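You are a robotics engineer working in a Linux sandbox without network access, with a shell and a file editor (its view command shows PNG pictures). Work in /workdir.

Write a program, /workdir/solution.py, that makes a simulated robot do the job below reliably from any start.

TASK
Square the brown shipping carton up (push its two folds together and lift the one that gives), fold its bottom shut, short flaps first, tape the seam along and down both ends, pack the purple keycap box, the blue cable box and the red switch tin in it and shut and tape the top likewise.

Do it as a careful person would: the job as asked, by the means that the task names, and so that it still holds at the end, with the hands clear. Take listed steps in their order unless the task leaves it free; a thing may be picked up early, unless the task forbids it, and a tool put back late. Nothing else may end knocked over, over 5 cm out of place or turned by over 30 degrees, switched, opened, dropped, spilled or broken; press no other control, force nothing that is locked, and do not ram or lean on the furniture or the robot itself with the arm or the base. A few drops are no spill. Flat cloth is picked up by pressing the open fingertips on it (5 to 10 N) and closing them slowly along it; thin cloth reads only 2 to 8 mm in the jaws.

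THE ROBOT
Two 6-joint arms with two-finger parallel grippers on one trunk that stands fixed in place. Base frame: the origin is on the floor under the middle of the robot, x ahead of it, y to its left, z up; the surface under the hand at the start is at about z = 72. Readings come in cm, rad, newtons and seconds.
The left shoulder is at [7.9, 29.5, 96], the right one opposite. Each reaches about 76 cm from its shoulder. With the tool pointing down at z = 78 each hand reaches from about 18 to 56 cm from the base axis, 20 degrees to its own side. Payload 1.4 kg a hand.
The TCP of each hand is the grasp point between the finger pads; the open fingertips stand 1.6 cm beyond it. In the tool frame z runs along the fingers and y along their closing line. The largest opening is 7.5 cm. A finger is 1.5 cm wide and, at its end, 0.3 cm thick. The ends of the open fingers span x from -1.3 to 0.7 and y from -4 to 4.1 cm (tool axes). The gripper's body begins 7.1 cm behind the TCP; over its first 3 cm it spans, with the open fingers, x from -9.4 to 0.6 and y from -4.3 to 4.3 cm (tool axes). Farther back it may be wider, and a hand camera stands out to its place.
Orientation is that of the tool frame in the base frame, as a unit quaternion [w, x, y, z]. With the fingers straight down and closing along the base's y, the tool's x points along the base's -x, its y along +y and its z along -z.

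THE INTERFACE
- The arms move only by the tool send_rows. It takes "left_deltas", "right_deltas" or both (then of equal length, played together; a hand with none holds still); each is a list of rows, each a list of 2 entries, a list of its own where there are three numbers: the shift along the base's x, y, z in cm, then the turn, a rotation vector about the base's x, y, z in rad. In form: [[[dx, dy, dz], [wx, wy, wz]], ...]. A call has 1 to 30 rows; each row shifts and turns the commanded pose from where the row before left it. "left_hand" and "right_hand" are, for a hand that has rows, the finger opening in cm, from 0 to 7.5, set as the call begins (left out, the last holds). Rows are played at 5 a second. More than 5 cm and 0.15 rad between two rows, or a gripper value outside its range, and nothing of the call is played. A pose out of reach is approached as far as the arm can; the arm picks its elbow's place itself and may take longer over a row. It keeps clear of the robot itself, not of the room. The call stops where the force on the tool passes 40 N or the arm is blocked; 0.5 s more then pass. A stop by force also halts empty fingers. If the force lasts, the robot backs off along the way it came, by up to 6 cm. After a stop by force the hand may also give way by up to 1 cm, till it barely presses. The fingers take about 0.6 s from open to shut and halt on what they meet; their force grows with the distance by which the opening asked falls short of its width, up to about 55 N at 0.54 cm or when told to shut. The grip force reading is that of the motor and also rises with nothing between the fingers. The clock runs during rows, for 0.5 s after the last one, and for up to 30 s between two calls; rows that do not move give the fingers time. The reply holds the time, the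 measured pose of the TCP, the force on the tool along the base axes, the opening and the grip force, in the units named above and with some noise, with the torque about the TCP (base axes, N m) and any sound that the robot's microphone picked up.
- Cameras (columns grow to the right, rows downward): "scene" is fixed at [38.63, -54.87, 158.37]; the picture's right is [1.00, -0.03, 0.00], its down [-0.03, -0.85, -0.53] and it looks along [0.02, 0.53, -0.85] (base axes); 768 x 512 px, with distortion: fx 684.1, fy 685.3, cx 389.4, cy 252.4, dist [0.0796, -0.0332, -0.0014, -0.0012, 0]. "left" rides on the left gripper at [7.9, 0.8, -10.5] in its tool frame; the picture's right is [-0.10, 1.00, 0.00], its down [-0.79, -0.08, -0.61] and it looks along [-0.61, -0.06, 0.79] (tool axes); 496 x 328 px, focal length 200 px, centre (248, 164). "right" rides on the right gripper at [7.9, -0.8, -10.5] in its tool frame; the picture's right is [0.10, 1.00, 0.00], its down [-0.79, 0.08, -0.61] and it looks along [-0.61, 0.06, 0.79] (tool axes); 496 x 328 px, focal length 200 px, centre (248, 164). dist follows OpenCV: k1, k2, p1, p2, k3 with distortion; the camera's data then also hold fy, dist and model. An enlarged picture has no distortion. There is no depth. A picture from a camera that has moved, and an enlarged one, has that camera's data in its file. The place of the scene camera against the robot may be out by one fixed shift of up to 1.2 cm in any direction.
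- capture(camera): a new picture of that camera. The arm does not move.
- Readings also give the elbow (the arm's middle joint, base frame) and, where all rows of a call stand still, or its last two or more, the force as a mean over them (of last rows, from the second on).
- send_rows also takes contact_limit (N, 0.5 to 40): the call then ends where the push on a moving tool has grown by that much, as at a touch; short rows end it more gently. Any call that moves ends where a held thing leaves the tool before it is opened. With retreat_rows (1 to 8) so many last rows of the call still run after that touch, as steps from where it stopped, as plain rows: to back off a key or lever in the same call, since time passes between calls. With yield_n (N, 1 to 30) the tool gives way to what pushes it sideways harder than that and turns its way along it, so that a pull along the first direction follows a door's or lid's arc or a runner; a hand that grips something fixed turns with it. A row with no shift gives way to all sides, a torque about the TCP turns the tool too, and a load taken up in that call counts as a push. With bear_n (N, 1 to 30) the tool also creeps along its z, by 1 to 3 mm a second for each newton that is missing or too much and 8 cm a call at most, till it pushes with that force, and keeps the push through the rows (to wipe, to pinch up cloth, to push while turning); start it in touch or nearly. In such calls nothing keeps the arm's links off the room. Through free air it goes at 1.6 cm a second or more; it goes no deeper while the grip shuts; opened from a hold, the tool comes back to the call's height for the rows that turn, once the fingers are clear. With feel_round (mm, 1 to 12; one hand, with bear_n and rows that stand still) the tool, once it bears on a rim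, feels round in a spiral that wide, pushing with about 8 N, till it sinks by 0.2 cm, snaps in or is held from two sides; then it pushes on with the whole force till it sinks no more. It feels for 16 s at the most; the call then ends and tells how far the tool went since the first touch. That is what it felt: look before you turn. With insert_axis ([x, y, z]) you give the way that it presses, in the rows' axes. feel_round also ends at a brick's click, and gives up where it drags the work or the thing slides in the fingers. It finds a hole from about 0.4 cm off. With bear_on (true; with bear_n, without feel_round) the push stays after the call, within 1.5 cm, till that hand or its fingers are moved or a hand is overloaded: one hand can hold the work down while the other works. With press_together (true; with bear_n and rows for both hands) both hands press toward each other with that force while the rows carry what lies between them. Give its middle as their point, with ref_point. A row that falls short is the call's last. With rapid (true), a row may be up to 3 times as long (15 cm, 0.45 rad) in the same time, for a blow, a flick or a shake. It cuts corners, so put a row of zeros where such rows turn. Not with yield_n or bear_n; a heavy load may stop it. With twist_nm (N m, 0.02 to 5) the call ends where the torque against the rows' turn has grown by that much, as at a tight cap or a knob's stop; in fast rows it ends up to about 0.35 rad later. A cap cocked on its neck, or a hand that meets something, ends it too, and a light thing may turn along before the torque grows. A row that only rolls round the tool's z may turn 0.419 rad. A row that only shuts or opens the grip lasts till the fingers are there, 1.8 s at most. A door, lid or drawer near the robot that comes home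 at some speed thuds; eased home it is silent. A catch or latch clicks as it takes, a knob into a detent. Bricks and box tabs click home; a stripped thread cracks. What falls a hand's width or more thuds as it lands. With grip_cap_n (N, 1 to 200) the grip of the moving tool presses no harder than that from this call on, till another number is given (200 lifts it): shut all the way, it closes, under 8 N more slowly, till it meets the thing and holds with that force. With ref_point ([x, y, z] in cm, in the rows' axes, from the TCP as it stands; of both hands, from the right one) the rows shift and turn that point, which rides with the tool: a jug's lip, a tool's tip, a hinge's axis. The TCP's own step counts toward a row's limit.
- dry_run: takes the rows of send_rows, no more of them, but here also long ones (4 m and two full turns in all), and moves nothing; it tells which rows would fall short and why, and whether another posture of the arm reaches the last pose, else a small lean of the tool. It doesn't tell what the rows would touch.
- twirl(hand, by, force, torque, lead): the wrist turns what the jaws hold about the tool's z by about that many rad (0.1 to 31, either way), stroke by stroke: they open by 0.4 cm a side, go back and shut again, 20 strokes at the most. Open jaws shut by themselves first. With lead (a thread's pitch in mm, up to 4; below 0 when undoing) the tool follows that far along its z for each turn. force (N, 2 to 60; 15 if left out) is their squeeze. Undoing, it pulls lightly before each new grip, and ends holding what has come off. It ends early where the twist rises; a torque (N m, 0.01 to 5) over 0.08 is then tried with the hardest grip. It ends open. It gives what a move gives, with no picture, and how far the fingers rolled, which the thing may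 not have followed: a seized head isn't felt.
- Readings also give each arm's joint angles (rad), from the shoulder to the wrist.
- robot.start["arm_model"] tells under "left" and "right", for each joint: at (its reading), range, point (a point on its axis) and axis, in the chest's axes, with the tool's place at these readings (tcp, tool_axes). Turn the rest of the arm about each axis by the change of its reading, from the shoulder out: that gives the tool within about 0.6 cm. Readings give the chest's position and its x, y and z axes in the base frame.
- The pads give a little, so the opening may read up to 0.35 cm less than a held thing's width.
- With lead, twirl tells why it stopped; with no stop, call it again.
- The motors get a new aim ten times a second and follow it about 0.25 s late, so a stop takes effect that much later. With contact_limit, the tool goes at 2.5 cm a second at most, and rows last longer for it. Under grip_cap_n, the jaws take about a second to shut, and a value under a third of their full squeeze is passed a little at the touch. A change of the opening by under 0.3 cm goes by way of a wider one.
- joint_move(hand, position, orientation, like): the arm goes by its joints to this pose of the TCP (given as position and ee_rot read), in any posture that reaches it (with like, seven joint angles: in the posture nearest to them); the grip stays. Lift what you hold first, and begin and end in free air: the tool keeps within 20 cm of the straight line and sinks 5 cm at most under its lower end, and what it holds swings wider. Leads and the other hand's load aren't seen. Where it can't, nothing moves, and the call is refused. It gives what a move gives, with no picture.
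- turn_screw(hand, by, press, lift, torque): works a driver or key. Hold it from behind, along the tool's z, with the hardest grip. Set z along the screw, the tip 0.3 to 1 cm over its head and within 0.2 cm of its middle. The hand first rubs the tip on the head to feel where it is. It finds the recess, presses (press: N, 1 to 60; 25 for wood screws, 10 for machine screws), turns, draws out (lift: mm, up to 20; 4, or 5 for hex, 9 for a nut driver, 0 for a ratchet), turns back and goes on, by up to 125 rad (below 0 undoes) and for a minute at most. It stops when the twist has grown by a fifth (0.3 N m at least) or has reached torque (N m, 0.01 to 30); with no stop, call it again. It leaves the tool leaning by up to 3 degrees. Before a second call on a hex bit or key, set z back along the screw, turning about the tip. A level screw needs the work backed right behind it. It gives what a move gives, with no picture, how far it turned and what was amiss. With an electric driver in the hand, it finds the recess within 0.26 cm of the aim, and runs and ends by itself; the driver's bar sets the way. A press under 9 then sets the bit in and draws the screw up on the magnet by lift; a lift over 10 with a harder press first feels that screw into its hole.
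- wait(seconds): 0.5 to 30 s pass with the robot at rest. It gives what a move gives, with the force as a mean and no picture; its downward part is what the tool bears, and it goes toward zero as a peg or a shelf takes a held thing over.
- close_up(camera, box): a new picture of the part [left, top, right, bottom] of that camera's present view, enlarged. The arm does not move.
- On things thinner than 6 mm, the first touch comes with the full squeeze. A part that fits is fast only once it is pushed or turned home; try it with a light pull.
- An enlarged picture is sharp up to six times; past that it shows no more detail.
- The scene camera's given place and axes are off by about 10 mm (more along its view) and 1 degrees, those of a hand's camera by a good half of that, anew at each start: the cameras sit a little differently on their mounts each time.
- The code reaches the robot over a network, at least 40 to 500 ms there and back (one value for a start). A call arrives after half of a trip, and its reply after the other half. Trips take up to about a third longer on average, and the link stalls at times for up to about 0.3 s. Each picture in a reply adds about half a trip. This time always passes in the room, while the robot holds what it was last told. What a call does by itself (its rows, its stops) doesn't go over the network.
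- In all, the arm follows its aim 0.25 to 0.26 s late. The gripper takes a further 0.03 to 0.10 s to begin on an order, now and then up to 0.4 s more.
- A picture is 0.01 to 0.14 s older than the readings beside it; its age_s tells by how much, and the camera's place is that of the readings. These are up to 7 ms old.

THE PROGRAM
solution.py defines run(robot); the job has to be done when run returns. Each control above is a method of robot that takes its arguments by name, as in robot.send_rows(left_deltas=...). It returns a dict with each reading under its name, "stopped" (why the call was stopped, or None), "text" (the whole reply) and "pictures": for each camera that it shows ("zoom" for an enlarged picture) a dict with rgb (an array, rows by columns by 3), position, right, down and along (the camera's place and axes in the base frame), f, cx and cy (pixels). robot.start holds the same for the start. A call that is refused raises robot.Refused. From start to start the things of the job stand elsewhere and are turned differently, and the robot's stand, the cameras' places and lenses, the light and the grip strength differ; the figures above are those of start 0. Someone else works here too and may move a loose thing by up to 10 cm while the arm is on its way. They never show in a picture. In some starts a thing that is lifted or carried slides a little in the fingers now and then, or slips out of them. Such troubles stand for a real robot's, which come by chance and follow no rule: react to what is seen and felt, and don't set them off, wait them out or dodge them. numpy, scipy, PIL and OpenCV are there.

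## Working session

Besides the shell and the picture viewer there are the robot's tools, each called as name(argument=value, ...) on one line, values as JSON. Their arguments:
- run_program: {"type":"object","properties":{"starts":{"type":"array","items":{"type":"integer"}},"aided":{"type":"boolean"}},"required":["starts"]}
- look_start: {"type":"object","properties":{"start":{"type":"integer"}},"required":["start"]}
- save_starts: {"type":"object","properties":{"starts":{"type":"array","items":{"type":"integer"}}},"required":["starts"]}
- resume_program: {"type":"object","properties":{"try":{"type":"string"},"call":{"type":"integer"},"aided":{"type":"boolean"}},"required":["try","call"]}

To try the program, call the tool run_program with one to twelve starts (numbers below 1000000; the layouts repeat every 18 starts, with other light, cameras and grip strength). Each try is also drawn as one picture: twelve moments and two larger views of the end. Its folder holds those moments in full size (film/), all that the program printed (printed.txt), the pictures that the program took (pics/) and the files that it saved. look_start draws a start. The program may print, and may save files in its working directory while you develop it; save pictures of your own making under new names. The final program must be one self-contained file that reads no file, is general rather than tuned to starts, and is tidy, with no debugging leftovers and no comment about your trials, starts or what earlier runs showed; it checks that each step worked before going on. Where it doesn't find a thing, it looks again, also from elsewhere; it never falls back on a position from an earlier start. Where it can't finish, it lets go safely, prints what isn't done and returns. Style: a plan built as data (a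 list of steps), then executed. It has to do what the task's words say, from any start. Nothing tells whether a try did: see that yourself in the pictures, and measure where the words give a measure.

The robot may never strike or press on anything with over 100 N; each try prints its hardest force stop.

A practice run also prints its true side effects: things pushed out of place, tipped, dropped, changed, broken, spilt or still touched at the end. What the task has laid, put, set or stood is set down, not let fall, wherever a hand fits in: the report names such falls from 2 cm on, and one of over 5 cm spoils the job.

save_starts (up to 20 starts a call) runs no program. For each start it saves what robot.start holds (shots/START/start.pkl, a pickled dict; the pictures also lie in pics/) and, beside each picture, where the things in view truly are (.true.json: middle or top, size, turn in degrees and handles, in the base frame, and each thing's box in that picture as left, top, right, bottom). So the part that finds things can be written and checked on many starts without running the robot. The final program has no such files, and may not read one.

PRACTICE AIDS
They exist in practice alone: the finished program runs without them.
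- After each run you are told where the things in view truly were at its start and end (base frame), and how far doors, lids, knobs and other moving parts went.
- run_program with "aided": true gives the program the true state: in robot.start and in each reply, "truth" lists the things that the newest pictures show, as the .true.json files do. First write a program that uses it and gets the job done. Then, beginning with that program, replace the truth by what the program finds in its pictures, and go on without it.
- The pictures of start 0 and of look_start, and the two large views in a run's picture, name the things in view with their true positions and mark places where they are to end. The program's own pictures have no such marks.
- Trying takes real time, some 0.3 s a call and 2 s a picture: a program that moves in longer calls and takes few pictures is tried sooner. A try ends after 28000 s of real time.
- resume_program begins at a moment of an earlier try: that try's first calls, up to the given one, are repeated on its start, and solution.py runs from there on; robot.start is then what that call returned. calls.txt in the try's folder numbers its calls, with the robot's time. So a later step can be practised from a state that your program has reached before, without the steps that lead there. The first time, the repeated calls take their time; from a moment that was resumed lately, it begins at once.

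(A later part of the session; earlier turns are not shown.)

```bash
cd /workdir; ls dev runs; cat dev/lib.py
```

```text
dev:
camu.py
e1.py
e10.py
e11.py
e12.py
e13.py
e2.py
e3.py
e4.py
e5.py
e6.py
e7.py
e8.py
e9.py
kin0.py
lib.py
mk.sh
p.py
sheet.py
t.py
t2.py

runs:
002_start1
003_start1
004_start1
005_start1
006_start1
007_start1
008_start1
009_start1
010_start14
011_start14
012_start14
013_start14
014_start14
015_start14
016_start14
017_start14
018_start14
019_start2
020_start2
021_start2
022_start2
023_start2
024_start2
025_start2
026_start2
027_start2
028_start2
029_start2
030_start2
import numpy as np, cv2, pickle, json
from PIL import Image
from scipy.spatial.transform import Rotation as Rot
np.set_printoptions(precision=2,suppress=True,linewidth=170)
A=lambda *v: np.array(v,float)
D=np.deg2rad
X,Y,Z=np.eye(3)
SIDES=('left','right')
SG={'left':1,'right':-1}
def rot(axis,deg): 
    axis=np.array(axis,float); return Rot.from_rotvec(axis/np.linalg.norm(axis)*D(deg)).as_matrix()
def rv(R): return Rot.from_matrix(R).as_rotvec()
def vr(v): return Rot.from_rotvec(v).as_matrix()
def quat(q): return Rot.from_quat([q[1],q[2],q[3],q[0]]).as_matrix()
def unit(v): v=np.array(v,float); return v/np.linalg.norm(v)
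def frame(z,x=None,y=None):
    z=unit(z)
    if x is not None:
        x=unit(np.array(x,float)-z*np.dot(x,z)); y=np.cross(z,x)
    else:
        y=unit(np.array(y,float)-z*np.dot(y,z)); x=np.cross(y,z)
    return np.column_stack([x,y,z])
DOWN=np.diag([-1.,1,-1])
R0=np.array([[0,0,1.],[0,1,0],[-1,0,0]])
LO=A(-2.583,-1.536,0.035,-1.536,-1.536,-2.059); HI=A(2.583,2.059,3.054,1.536,1.536,2.059)
def ik(side,p,R):
    """angles: yaw, shoulder, elbow, pitch, wrist yaw (about 0), roll; geometric signs"""
    W=p-16.63*R[:,2]-4.4*R[:,0]-A(6,30*SG[side],96)
    q1=np.arctan2(W[1],W[0]); r=np.hypot(W[0],W[1])
    M=rot(Z,-np.rad2deg(q1))@R@R0.T
    psi=np.arcsin(np.clip(M[1,0],-1,1)); th=np.arctan2(-M[2,0],M[0,0]); phi=np.arctan2(-M[1,2],M[1,1])
    if th<-2: th+=2*np.pi
    a=r-2-7.4*np.cos(th); b=W[2]+7.4*np.sin(th)
    L1=26.4;L2=np.hypot(24.5,6);d=np.hypot(a,b)
    c=(d*d-L1*L1-L2*L2)/(2*L1*L2)
    e=np.arccos(np.clip(c,-1,1))
    q2=np.arctan2(a,b)-np.arctan2(L2*np.sin(e),L1+L2*np.cos(e))
    q4=e+np.arctan2(6,24.5)
    q=A(q1,q2,q4,th+np.pi/2-q2-q4,psi,phi)
    margin=min((q-LO).min(),(HI-q).min(),(L1+L2-d)/10)
    return q,margin
def fk(side,q):
    o=A(6,30*SG[side],96); R=vr(Z*q[0]); s=o+R@A(2,0,0); R=R@vr(Y*q[1]); e=s+R@A(0,0,26.4)
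    R=R@vr(Y*(q[2]-np.pi/2)); Rf=R; w=e+R@A(24.5,0,6); R=R@vr(Y*q[3]); Rw=R; W=w+R@A(7.4,0,0)
    R=R@vr(Z*q[4])@vr(X*q[5])@R0
    return dict(s=s,e=e,w=w,W=W,p=W+16.63*R[:,2]+4.4*R[:,0],R=R,Rf=Rf,Rw=Rw)
def lerp(a,b,t):
    return a[0]+(b[0]-a[0])*t, vr(rv(b[1]@a[1].T)*t)@a[1]
KP=A(80,80,80,10,10,10)
def tip(p,R,F=(0,0,0)):
    return (p-1.6*R[:,2],R,np.r_[F,np.cross(R[:,2]*0.016,F)])
class Bot:
    def __init__(s,robot):
        s.robot=robot; s.r=robot.start; s.n=0; s.T={}; s.note(s.r)
        s.cmd={};s.want={};s.q={};s.slip={};s.bias={};s.F={};s.k=0;s.warned=-1;s.mem={}
        s.load={h:None for h in SIDES}; s.band={h:A(7,21,17,13,9,11)/1000 for h in SIDES}
        s.scene=None
        if 'left_position' in s.r:
            for h in SIDES: s.sync(h)
        if 'scene' in s.r.get('pictures',{}): s.scene={k:v for k,v in s.r['pictures']['scene'].items() if k!='rgb'}
        if 'BLOB' in globals(): s.restore(BLOB)
    KEYS='cmd want q slip bias F load band n T scene mem'.split()
    def note(s,r):
        if 'left_position' in r: s.r=r
        if 'truth' in r:
            s.fresh=set()
            for t in r['truth']:
                n=t['name'].replace('brown shipping carton','c'); s.T[n]=t; s.fresh.add(n)
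        return r
    def call(s,name,**k):
        s.n+=1
        return s.note(getattr(s.robot,name)(**k))
    def pose(s,h):
        if h+'_position' not in s.r: s.call('wait',seconds=0.5)
        return np.array(s.r[h+'_position']),quat(s.r[h+'_ee_rot'])
    def force(s,h): return np.array(s.r[h+'_wrist_force'])
    def aim(s,h,pose,F):
        """commanded pose that puts the tool at pose while it pushes with wrench F"""
        q,m=ik(h,*pose)
        if m<-0.01 and s.warned!=s.n: s.warned=s.n; print('  !IK',h,pose[0],q,round(m,2))
        q=np.clip(q,LO,HI)
        s.slip[h]=np.clip(s.slip[h]+(q-s.q[h])/0.004,-1,1); s.q[h]=q; s.want[h]=pose; s.F[h]=F
        W=np.array(F,float)
        if s.load[h] is not None:
            w,c=s.load[h]; W=W+np.r_[Z*w,np.cross(pose[1]@c/100,Z*w)]
        f=fk(h,np.clip(q+s.slip[h]*s.band[h]+s.bias[h]+jac(h,q).T@W/KP,LO+.003,HI-.003))
        return f['p'],f['R']
    def play(s,paths,grip=None,**opt):
        rows={h:[] for h in paths}; cur=dict(s.cmd); ends=[]
        for i in range(len(next(iter(paths.values())))):
            n=max(max(np.linalg.norm(paths[h][i][0]-cur[h][0])/4.8,np.linalg.norm(rv(paths[h][i][1]@cur[h][1].T))/0.145) for h in paths)
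            n=int(n)+1
            for j in range(n):
                for h in paths: rows[h].append([list(map(float,(paths[h][i][0]-cur[h][0])/n)),list(map(float,rv(paths[h][i][1]@cur[h][1].T)/n))])
            for h in paths: cur[h]=paths[h][i]
        for i in range(0,len(next(iter(rows.values()))),30):
            k=dict(opt)
            for h in paths:
                k[h+'_deltas']=rows[h][i:i+30]
                if grip and h in grip and i==0: k[h+'_hand']=grip[h]
            r=s.call('send_rows',**k)
            extra=[l for l in r['text'].split('\n') if not l.startswith(('clock','left_','right_','chest','left joints allow','right joints allow'))]
            if extra: print('  [%d]'%s.n,' | '.join(extra)[:400])
            if ('out of reach' in r['text'] or r['stopped']) and not s.mem.get('go_on'):
                s.st('STOP'); s.ct(); s.pic('scene','stop'); raise RuntimeError('stop')
            if r['stopped']:
                for h in paths: s.sync(h)
                return r
        s.cmd=cur
        return r
    def sync(s,h):
        s.cmd[h]=s.want[h]=s.pose(h); s.q[h]=ik(h,*s.cmd[h])[0]; s.slip[h]=np.zeros(6); s.bias[h]=np.zeros(6); s.F[h]=np.zeros(6)
    def move(s,left=None,right=None,v=3,w=0.11,grip=None,hold=1,**opt):
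        """each: (p,R[,F]) or a list of them (way points, in step for both hands)"""
        g={h:(x if isinstance(x,list) else [x]) for h,x in zip(SIDES,(left,right)) if x is not None}
        for h in (grip or {}): g.setdefault(h,[(*s.want[h],s.F[h])])
        paths={h:[] for h in g}
        for i in range(max(len(x) for x in g.values())):
            nx={h:x[min(i,len(x)-1)] for h,x in g.items()}
            nx={h:(np.array(x[0],float),x[1],np.r_[x[2],np.zeros(6)][:6] if len(x)>2 else np.zeros(6)) for h,x in nx.items()}
            n=max(max(np.linalg.norm(nx[h][0]-s.want[h][0])/v,np.linalg.norm(rv(nx[h][1]@s.want[h][1].T))/w,np.linalg.norm(nx[h][2]-s.F[h])/2.5) for h in g)
            n=max(1,int(np.ceil(n-1e-6)))
            for h in g:
                a=s.want[h]; F=s.F[h]
                paths[h]+=[s.aim(h,lerp(a,nx[h],(j+1)/n),F+(nx[h][2]-F)*(j+1)/n) for j in range(n)]
        for h in g: paths[h]+=[paths[h][-1]]*hold
        return s.play(paths,grip,**opt)
    def settle(s,*hs,n=2,tol=0.15):
        for i in range(n):
            todo=[h for h in hs if np.linalg.norm(s.pose(h)[0]-s.want[h][0])>tol or np.linalg.norm(rv(s.pose(h)[1]@s.want[h][1].T))>0.012]
            if not todo: return
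            for h in todo:
                e=s.q[h]-ik(h,*s.pose(h))[0]; big=np.abs(e)>A(2,2,2,4,4,4)/1000
                s.slip[h]=np.where(big,np.sign(e),s.slip[h]); s.bias[h]=s.bias[h]+np.where(big,e,0)*0.8
            s.play({h:[s.aim(h,s.want[h],s.F[h])]*2 for h in todo})
    def by(s,h,d,R=None,F=None):
        return s.want[h][0]+np.array(d,float),(s.want[h][1] if R is None else R@s.want[h][1]),(np.zeros(6) if F is None else F)
    def grip(s,hold=4,opt={},**g): return s.move(grip=g,hold=hold,**opt)
    def save(s,tag):
        pickle.dump({k:getattr(s,k) for k in s.KEYS},open('state_%s.pkl'%tag,'wb')); print('SAVED',tag,'at call',s.n)
    def restore(s,blob):
        import base64
        T=s.T; s.__dict__.update(pickle.loads(base64.b64decode(blob))); s.T.update(T); s.call('wait',seconds=0.5)
    def pic(s,cam,name=None,box=None):
        r=s.call('capture',camera=cam) if box is None else s.call('close_up',camera=cam,box=[int(b) for b in box])
        p=r['pictures'][cam if box is None else 'zoom']
        if name:
            s.k+=1; Image.fromarray(p['rgb']).save('v%02d_%s.png'%(s.k,name))
            pickle.dump(dict(pic=p,r={k:v for k,v in s.r.items() if k!='pictures'},T=s.T),open('v%02d_%s.pkl'%(s.k,name),'wb'))
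        return p
    def view(s,name,at,size=50):
        c=s.scene; d=np.array(at)-c['position']; z=d@c['along']
        u=c['cx']+c['f']*(d@c['right'])/z; v=c['cy']+c['f']*(d@c['down'])/z; h=min(c['f']*size/z/2,383)
        u=np.clip(u,h,768-h); v=np.clip(v,h*2/3,512-h*2/3)
        return s.pic('scene',name,[u-h,v-h*2/3,u+h,v+h*2/3])
    def st(s,tag='',hs=SIDES):
        for h in ([hs] if isinstance(hs,str) else hs):
            p,R=s.pose(h)
            print('#%d'%s.n,tag,h[0].upper(),p,'err',p-s.want[h][0],np.rad2deg(rv(R@s.want[h][1].T)).round(0),'F',s.force(h),'gap',s.r[h+'_finger_gap'],s.r[h+'_grasp_force'])
    def ct(s,tag=''):
        T=s.T; o=[]
        f=lambda n:'' if n in s.fresh else '?'
        if 'c' in T: o.append('c%s %s yaw %s tilt %s'%(f('c'),T['c']['centre'],T['c']['yaw'],T['c']['tilt']))
        g=lambda n:('%d%s'%(T[n]['now'],f(n)) if n in T else '-')
        o.append('walls '+' '.join(g('c %s wall'%w) for w in('left','right','back')))
        for e in('bottom','top'): o.append(e[0]+':LRFB '+' '.join(g('c %s %s flap'%(w,e)) for w in('left','right','front','back')))
        print('#%d'%s.n,tag,' | '.join(o))
def jac(side,q,p=None):
    f=fk(side,q); p=f['p'] if p is None else p
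    y=vr(Z*q[0])@Y
    ax=[Z,y,y,y,f['Rw']@Z,f['R'][:,2]]; pt=[A(6,30*SG[side],96),f['s'],f['e'],f['w'],f['W'],f['W']]
    return np.array([np.r_[np.cross(a,(p-o)/100),a] for a,o in zip(ax,pt)]).T
def jst(b,h,tag=''):
    p,R=b.pose(h); q=ik(h,p,R)[0]; qc=ik(h,*b.cmd[h])[0]
    tau=-jac(h,q).T@np.r_[b.force(h),b.r[h+'_ft_torque']]
    print('#%d'%b.n,tag,h[0],'e',p-b.cmd[h][0],'dq(mrad)',((qc-q)*1000).round(0),'tau',tau,'F',b.force(h))
def cframe(b):
    c=b.T['c inside']; Rz=rot(Z,c['yaw']); return A(*c['top'][:2],72.9)+4.2*Rz[:,1],Rz[:,0],Rz[:,1],rot(Z,c['yaw']+90)@DOWN
def hview(b,h,name,at,size):
    p,R=b.pose(h); sg=SG[h]; d=R.T@(np.array(at)-p)-A(7.9,.8*sg,-10.5)
    z=d@A(-.61,-.06*sg,.79); u=248+200*d@A(-.1*sg,1,0)/z; v=164+200*d@A(-.79,-.08*sg,-.61)/z; r=min(100*size/z,240)
    u=np.clip(u,r,496-r); v=np.clip(v,r*.66,328-r*.66)
    return b.pic(h,name,[u-r,v-r*.66,u+r,v+r*.66])
def felt(b,h):
    """force that the tool puts on the world, from joint lag (friction band removed)"""
    q=ik(h,*b.pose(h))[0]; qc=ik(h,*b.cmd[h])[0]
    tau=(qc-q-b.slip[h]*b.band[h]*0.5)*KP
    return q,tau
def push(b,h,at):
    q,tau=felt(b,h); w=1/(b.band[h]*KP)
    if b.load[h] is not None:
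        m,c=b.load[h]; tau=tau-jac(h,q).T@np.r_[Z*m,np.cross(b.pose(h)[1]@c/100,Z*m)]
    return np.linalg.lstsq(jac(h,q,at)[:3].T*w[:,None],tau*w,rcond=None)[0]
def tipat(b,h): p,R=b.pose(h); return p+1.6*R[:,2]
def hand_balls(gap):
    pts=[]
    for x,z,t in [(.5,1.4,.3),(-.5,1.4,.3),(.5,-.5,.6),(-2.3,-.5,.6),(.5,-2.3,.9),(-4,-2.3,.9),(.5,-4.2,1.7),(-3,-4.2,1.7),(-5.8,-4.2,1.7),(.5,-6.3,2.6),(-3,-6.3,2.6),(-6.3,-6.3,2.6),(-9.6,-6.1,2.6)]:
        for sg in(1,-1): pts+=[(x,sg*(gap/2+t-.2),z,.2),(x,sg*(gap/2+.2),z,.2)]
    pts+=[(x,y,-8.1,1.1) for x in(-.5,-3.2,-6,-8.7) for y in(-3.5,0,3.5)]
    pts+=[(-4.5,0,z,2.9) for z in(-11,-14)]+[(x,0,-12.5,.7) for x in(0,3,6)]+[(8.9,0,-12.3,2)]
    return np.array(pts)
def balls(h,p,R,gap=0):
    q,m=ik(h,p,R); f=fk(h,q); H=hand_balls(gap)
    arm=[(*f['W'],3.8),(*(f['W']+f['Rw']@A(-1,0,6.5)),4),(*f['w'],4.5)]+[(*(f['w']-f['Rf']@X*d),3.5) for d in(5,10,15,20)]
    return np.vstack([np.c_[H[:,:3]@R.T+p,H[:,3]],arm]),m
def boxd(B,c,R,half):
    d=np.abs((B[:,:3]-c)@R)-half
    return np.linalg.norm(np.maximum(d,0),axis=1)+np.minimum(d.max(1),0)-B[:,3]
def chestd(B): return boxd(B,A(4,0,88),np.eye(3),A(12,42.5,2)).min()
def paird(B,C): return (np.linalg.norm(B[:,None,:3]-C[None,:,:3],axis=2)-B[:,None,3]-C[None,:,3]).min()
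```

```bash
cd /workdir/dev; cat p.py; cat e13.py; cat mk.sh; cat sheet.py; cat e12.py
```

```text
ROL=A(14.05,-5.1,0); HUB=A(3.25,.78,0)
def gun(b):
    t=b.T['red tape gun']; return A(*t['centre']),rot(Z,t['yaw'])
def gt(b,tag=''):
    t=b.T['red tape gun']; print('#%d'%b.n,tag,'gun' if 'red tape gun' in b.fresh else 'gun?',t['centre'],t['yaw'],t['tilt'])
def turn_gun(b,hub,yaw):
    o,G=gun(b); g=A(-5,-1.8,-.3)
    b.move(right=(o+G@g+Z*9,G@DOWN),grip=dict(right=6)); b.settle('right')
    b.move(right=(o+G@g,G@DOWN),v=1.5); b.grip(right=0); b.st('gun','right')
    G2=rot(Z,yaw); h0=o+G@HUB; P=[]
    for s in np.linspace(0,1,8):
        h,Gs=lerp((h0,G),(hub,G2),s); P.append((h+Gs@(g-HUB)+Z*.5,Gs@DOWN,Z*2))
    b.move(right=P+[(P[-1][0]-Z*.5,P[-1][1])]); b.grip(right=6); b.move(right=b.by('right',Z*10)); gt(b,'turned')
def square(b):
    o,ex,ey,base=cframe(b)
    RL=rot(ey,-35)@base; RR=base
    L=o-ex*11.6+Z*.15; Rr=o+ex*25.3
    b.move(right=tip(Rr+ex*2+Z*8,RR),left=tip(L+Z*8,RL),grip=dict(left=0,right=0))
    b.move(left=tip(L+Z*1.8,RL),right=tip(Rr+ex*2+Z*1.8,RR),v=2); b.settle('left')
    b.move(left=tip(L,RL,-Z*3),right=tip(Rr+ex*2,RR,-Z*3),v=1)
    L=tipat(b,'left'); Rr[2]=tipat(b,'right')[2]
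    b.move(left=tip(L,RL,-Z*3),right=[tip(Rr+ex*2+Z*.25,RR),tip(Rr+Z*.2,RR,-ex*4)],v=.5)
    Rr=Rr-ex*1.2
    for f in [10,18,23,28,32]:
        b.move(left=tip(L,RL,ex*f*.8-Z*4),right=tip(Rr+Z*(.3 if f<12 else 1.2),RR,-ex*f),v=.5,hold=2)
        if b.T['c back wall']['now']<175: break
    print('pop at',f,b.force('right'))
    o,ex,ey,base=cframe(b)
    B=o+ex*10.6+Z*.3
    def arc(th,r=15.4): return B+r*(ex*np.cos(D(th))+Z*np.sin(D(th)))
    def at(th,f):
        R=rot(ex,min(th,90)/3)@rot(ey,-min(th,100)/3.6)@base; F=-f*unit(unit(arc(th)-L)*.8+.2*unit(arc(th)-B))
        return tip(arc(th)+R[:,2]*min(2,1+th/40)-R[:,1]*.6+F*.08,R,F)
    for th,f in [(10,f-3),(15,16),(20,13),(30,10),(45,7),(65,5),(90,3.5),(105,3)]:
        r=at(th,f)
        b.move(left=tip(L,rot(ey,-35-th/6)@base,-ex*(r[2][:3]@ex)*.8-Z*2),right=r,v=.7)
    b.move(left=b.by('left',-ex*12+Z*14))
    b.move(right=[at(th,3) for th in (112,120,127,133)],v=.8,hold=3); b.call('wait',seconds=8); b.ct('135')
    b.move(right=[at(th,0) for th in (125,115,105,97,90,82)],v=.8)
    b.move(right=b.by('right',Z*4+ex*2.5),v=1); b.ct('rel')
def stand(b,to,yaw=10):
    o,ex,ey,base=cframe(b); h='right'
    Rc=rot(Z,b.T['c']['yaw']+90); P=o+ey*12.2
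    Rt=lambda a,Rc=Rc:Rc@rot(Y,a)@rot(Z,90)@DOWN
    def at(t,u,z): return P+Rc@rot(Y,t)@A(u-24.6,0,15.5+z)
    R=Rt(-48); n=Rc@rot(Y,42)@Z
    b.move(right=tip(at(0,-2.5,6)+n*2,R),grip=dict(right=4))
    b.move(right=tip(at(0,-2.5,-3)+n*2,R),v=1.5)
    b.move(right=[tip(at(t,u,z)+n*2,R) for t,u,z in [(0,2.5,-3),(10,3.2,-2),(20,3.8,-1.4),(30,4.3,-.8),(42,5,0)]],v=1.2)
    b.move(right=tip(at(42,5,0),R),v=.6,grip=dict(right=0),hold=3)
    Rn=rot(Z,yaw); Q=A(*to,72.9)-Rn@X*7.8
    def at2(t,u,z): return Q+Rn@rot(Y,t)@A(u-24.6,0,15.5+z)
    b.move(right=[tip(at(42,5,0)+Z*2,R),tip(at2(70,5,0)+Z*2,Rt(-20,Rn))],v=1.5)
    b.move(right=tip(at2(70,5,0),Rt(-20,Rn)),v=.7)
    b.grip(right=2.5)
    b.move(right=[tip(at2(t,4,0),Rt(-20,Rn)) for t in (75,80,85,90)],v=.8)
    b.move(right=b.by(h,Z*7-X*1,rot(Y,-10))); b.ct()
def sframe(b,end='bottom'):
    """standing carton: centre of the upper rim, u (away from the robot), v (left)"""
    c=b.T['c']; Rn=rot(Z,(c['yaw']+180)%180-90); o=(A(*b.T['c left %s flap'%end]['pivot'])+A(*b.T['c right %s flap'%end]['pivot']))/2; o[2]=c['centre'][2]+4.8
    return o,Rn[:,0],Rn[:,1],Rn
def flap(b,n,end='bottom'):
    """hinge middle, axis (positive folds in), inward direction, half length"""
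    t=b.T['c %s %s flap'%(n,end)]; H=A(*t['pivot']); ax=unit([*t['axis'][:2],0]); 
    if np.cross(ax,Z)@(sframe(b,end)[0]-H)<0: ax=-ax
    return H,ax,np.cross(ax,Z),7.15 if n in('left','right') else 10.2
def panels(b,skip=(),end='bottom'):
    out=[]
    for n in('left','right','front','back'):
        H,ax,inw,hl=flap(b,n,end); F=np.column_stack([ax,-inw,Z])
        out.append((H-Z*8.6,F,A(hl,.2,8.6)))
        if n not in skip: F=rot(ax,b.T['c %s %s flap'%(n,end)]['now'])@F; out.append((H+F[:,2]*3.8,F,A(hl,.2,3.8)))
    return out
def room(h,path,boxes,gap=0):
    m=9
    for x in path:
        B,k=balls(h,x[0],x[1],gap); m=min(m,k*10,chestd(B)-1,*[boxd(B,*y).min() for y in boxes])
    return m
PARK={'left':(A(33,24,98),DOWN),'right':(A(33,-42,98),DOWN)}
def shorts(b,upto=118,end="bottom",P=5.5):
    o,u,v,Rn=sframe(b,end); u=flap(b,'left',end)[1]; u=u*np.sign(u[0]); v=np.cross(Z,u); Rn=np.column_stack([u,v,Z])
    def at(h,a,off=.3,r=6,f=0):
        sg=SG[h]; d=Z*np.cos(D(a))-v*sg*np.sin(D(a)); n=v*sg*np.cos(D(a))+Z*np.sin(D(a))
        R=Rn@rot(Y,-5)@rot(X,-sg*np.interp(a,[0,60],[32,42]))@rot(Z,-90*sg)@DOWN
        return tip(o+v*sg*10.6-Z*.4+d*r+n*(off+.4),R,-n*f)
    go=lambda aa,off=.3,r=6,f=0,**kw:b.move(**{h:[at(h,a,off,r,f*np.interp(a,[10,20,40],[0,.4,1])) for a in aa] for h in SIDES},**kw)
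    go([0],3,11,grip=dict(left=7.5,right=7.5)); go([0],2.5)
    for aa in ([10,20],[30,40],[50,60],[75,90],[105,upto]):
        go(aa,f=P,v=.8,hold=2); b.ct('%d'%aa[-1]); print('   ',[push(b,h,tipat(b,h)) for h in SIDES],[b.pose(h)[0]-b.want[h][0] for h in SIDES])
    go([100,80,60],v=1.2); b.ct(' rel')
    b.move(**{h:b.by(h,Z*4+v*SG[h]*12) for h in SIDES})
def prebend(b,n,end='bottom'):
    H,ax,inw,hl=flap(b,n,end); u=ax*np.sign(ax[0]); Rn=np.column_stack([u,np.cross(Z,u),Z]); bx=panels(b,[n],end)
    def at(a,lean,pit,du,r=5):
        return tip(H+rot(ax,a)@(Z*r-inw*.17)+u*du,rot(ax,lean)@Rn@rot(Y,pit)@DOWN)
    def paths(*k):
        return [at(0,0,*k,r=9),at(0,0,*k)],[at(a,a,*k) for a in(13,27,40,54)],[at(40,40,*k),at(27,27,*k)],[at(27,27,*k,r=10)]
    res=sorted([(round(float(room(h,sum(paths(pit,du),[]),bx,3.5)),2),h,pit,du) for h in SIDES for pit in(0,-10,-20,-30) for du in(-4,-2,0,2,4)],reverse=True); print(res[:3])
    _,h,*k=res[0]; P=paths(*k)
    b.move(**{h:[(P[0][0][0]+Z*1,P[0][0][1]),P[0][0]]},grip={h:3.5}); b.move(**{h:P[0][1]},v=1.5); b.grip(**{h:0})
    b.move(**{h:P[1]},w=.08,hold=10); b.ct('50')
    b.move(**{h:P[2]}); b.grip(**{h:3.5}); b.move(**{h:P[3]}); b.ct('away')
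def longs(b,end='bottom',P=6):
    o,u,v,Rn=sframe(b,end)
    def at(h,a,off=.3,r=6,f=0):
        sg=SG[h]; d=Z*np.cos(D(a))+u*sg*np.sin(D(a)); n=-u*sg*np.cos(D(a))+Z*np.sin(D(a))
        R=Rn@rot(Y,-10 if sg>0 else 0)@rot(X,-sg*58)@rot(Z,-90*sg)@DOWN
        return tip(o-u*sg*7.65+d*r+n*(off+.2),R,-n*f)
    go=lambda aa,off=.3,r=6,f=0,**kw:b.move(**{h:[at(h,a,off,r,f*np.interp(a,[0,90],[.4,1])) for a in aa] for h in SIDES},**kw)
    go([0],2,11,grip=dict(left=0,right=0)); go([0],2)
    for aa in ([0,15],[30,45],[60,75,88]):
        go(aa,f=P,v=.8,hold=2); b.ct('%d'%aa[-1]); print('   ',[push(b,h,tipat(b,h)) for h in SIDES],[b.pose(h)[0]-b.want[h][0] for h in SIDES])
    b.view('shut',o,60)
    for t in (1,30,60):
        for i in range(0,t,30): b.call('wait',seconds=min(t,30))
        go([75,60,45,30],v=1.2); b.ct(' rel')
        if t<60: go([45,60,75,88],f=P,v=.8,hold=2)
    b.move(**{h:b.by(h,Z*4+v*SG[h]*12) for h in SIDES})
def run(robot):
    b=Bot(robot); b.pic('scene')
    longs(b)
    b.view('sh',sframe(b)[0],60); b.call('wait',seconds=30); b.ct(); b.save('a')
#!/bin/bash
# mk.sh [-r RUNNO TAG] files...
cd /workdir/dev
if [ "$1" == "-r" ]; then f=$(ls /workdir/runs/$(printf %03d $2)_*/state_$3.pkl); shift 3; (cat lib.py; echo "BLOB='$(base64 -w0 $f)'"; cat "$@") > ../solution.py
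else cat lib.py "$@" > ../solution.py; fi
date +%T
import sys,glob,os,numpy as np
from PIL import Image,ImageDraw
# usage: sheet.py [rundir|last] [cols] [width] [pattern]
d=sys.argv[1] if len(sys.argv)>1 else 'last'
if d=='last': d=sorted(glob.glob('/workdir/runs/*'),key=lambda x:int(os.path.basename(x).split('_')[0]))[-1]
elif not os.path.isdir(d): d=glob.glob('/workdir/runs/%03d_*'%int(d))[0]
cols=int(sys.argv[2]) if len(sys.argv)>2 else 3
w=int(sys.argv[3]) if len(sys.argv)>3 else 512
pats=sys.argv[4:] or ['v*.png']
fs=[f for p in pats for f in sorted(glob.glob(d+'/'+p))]
h=w*2//3; rows=(len(fs)+cols-1)//cols
m=Image.new('RGB',(cols*w,rows*h))
for i,f in enumerate(fs):
    im=Image.open(f).convert('RGB').resize((w,h),Image.LANCZOS)
    a=np.asarray(im)/255.; im=Image.fromarray((a**0.8*255).astype('uint8'))
    ImageDraw.Draw(im).text((3,3),os.path.basename(f)[:-4],fill=(255,255,0))
    m.paste(im,(i%cols*w,i//cols*h))
m.save('/workdir/tmp/s.png'); print(d,len(fs))
def run(robot):
    b=Bot(robot); b.pic('scene')
    square(b)
    b.save('a')
    stand(b,(43,-12))
    b.pic('scene'); b.save('b')
    prebend(b,'left'); prebend(b,'right'); b.move(**PARK); b.pic('scene'); b.save('c')
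    shorts(b)
    b.view('sh',sframe(b)[0],60); b.save('d')
```

```bash
cd /workdir/dev; ls ../runs/030_start2 ../runs/030_start2/film ../runs/030_start2/pics; cat ../runs/030_start2/printed.txt; python3 sheet.py 30 3 512 'film/*' 
```

```text
../runs/030_start2:
calls.txt
film
film.png
pics
printed.txt
solution.py
v01_shut.pkl
v01_shut.png
v02_stop.pkl
v02_stop.png

../runs/030_start2/film:
00_22s.png
01_35s.png
02_47s.png
03_65s.png
04_79s.png
05_94s.png
06_107s.png
07_123s.png
08_141s.png
09_169s.png
10_185s.png
11_193s.png

../runs/030_start2/pics:
099_zoom.json
099_zoom.png
101_scene.json
101_scene.png
108_zoom.json
108_zoom.png
112_scene.json
112_scene.png
  !IK right [ 47.04 -27.24  98.92] [-0.14  0.59  1.09  1.58  0.76 -1.84] -0.04
  !IK right [ 54.79 -10.65  99.45] [ 0.15  1.12  0.24  1.73  1.01 -1.52] -0.22
  !IK right [ 54.23 -10.72  96.95] [ 0.15  1.16  0.24  1.69  1.01 -1.51] -0.16
#78 15 c [38.4, -10.2, 85.3] yaw -93.0 tilt 89 | walls 90 87? 89 | b:LRFB 77 67 6 7 | t:LRFB 1 0 2 1
    [array([2.04, 1.39, 0.7 ]), array([-5.2 , -1.46,  0.68])] [array([-0.22,  0.34, -0.15]), array([ 0.77,  0.27, -0.07])]
#79 45 c [39.0, -10.3, 85.3] yaw -94.0 tilt 90 | walls 90 87? 89 | b:LRFB 77 67 5 8 | t:LRFB 1 0 1 3
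    [array([ 6.68, -2.04, -2.97]), array([-11.61,  -2.01,  -5.23])] [array([-2.27, -0.04,  1.07]), array([4.68, 0.27, 2.28])]
#80 88 c [41.1, -10.5, 85.1] yaw -95.0 tilt 91 | walls 90 87? 89 | b:LRFB 77 68 5 9 | t:LRFB 1 0 -13 18
    [array([  6.79,  -6.58, -10.81]), array([-13.8 ,  -2.59,  -9.74])] [array([-2.33, -0.72,  4.03]), array([8.83, 0.19, 5.52])]
#83  rel c [38.7, -10.5, 85.3] yaw -96.0 tilt 90 | walls 90 90 89 | b:LRFB 77 68 5 9 | t:LRFB 0 1 4 4
  [84] stops so far: 1, the hardest at 40 N | stopped in row 10 (left hand): the force on the tool passed its limit at 40 N (the readings are from after the stop); the commanded pose is now the measured one
#84 STOP L [ 39.1  -10.7   94.73] err [-3.78 -1.33  3.09] [-2.  4. -6.] F [-1.7 -0.2  3.1] gap 0.0 0.0
#84 STOP R [ 55.72 -12.07  97.75] err [ 9.05 -0.43  6.09] [  2. -29.  -1.] F [-1.2 -0.7  1.5] gap 0.0 42.6
#84  c [40.6, -10.7, 85.3] yaw -96.0 tilt 91 | walls 90 90 89 | b:LRFB 77 69 6 7 | t:LRFB 0 1 -1 17
Traceback (most recent call last):
  File "solution.py", line 332, in run
    longs(b)
    ~~~~~^^^
  File "solution.py", line 328, in longs
    if t<60: go([45,60,75,88],f=P,v=.8,hold=2)
             ~~^^^^^^^^^^^^^^^^^^^^^^^^^^^^^^^
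  File "solution.py", line 320, in <lambda>
    go=lambda aa,off=.3,r=6,f=0,**kw:b.move(**{h:[at(h,a,off,r,f*np.interp(a,[0,90],[.4,1])) for a in aa] for h in SIDES},**kw)
                                     ~~~~~~^^^^^^^^^^^^^^^^^^^^^^^^^^^^^^^^^^^^^^^^^^^^^^^^^^^^^^^^^^^^^^^^^^^^^^^^^^^^^^^^^^^^
  File "solution.py", line 127, in move
    return s.play(paths,grip,**opt)
           ~~~~~~^^^^^^^^^^^^^^^^^^
  File "solution.py", line 105, in play
    s.st('STOP'); s.ct(); s.pic('scene','stop'); raise RuntimeError('stop')
                                                 ^^^^^^^^^^^^^^^^^^^^^^^^^^
RuntimeError: stop
/workdir/runs/030_start2 12
```

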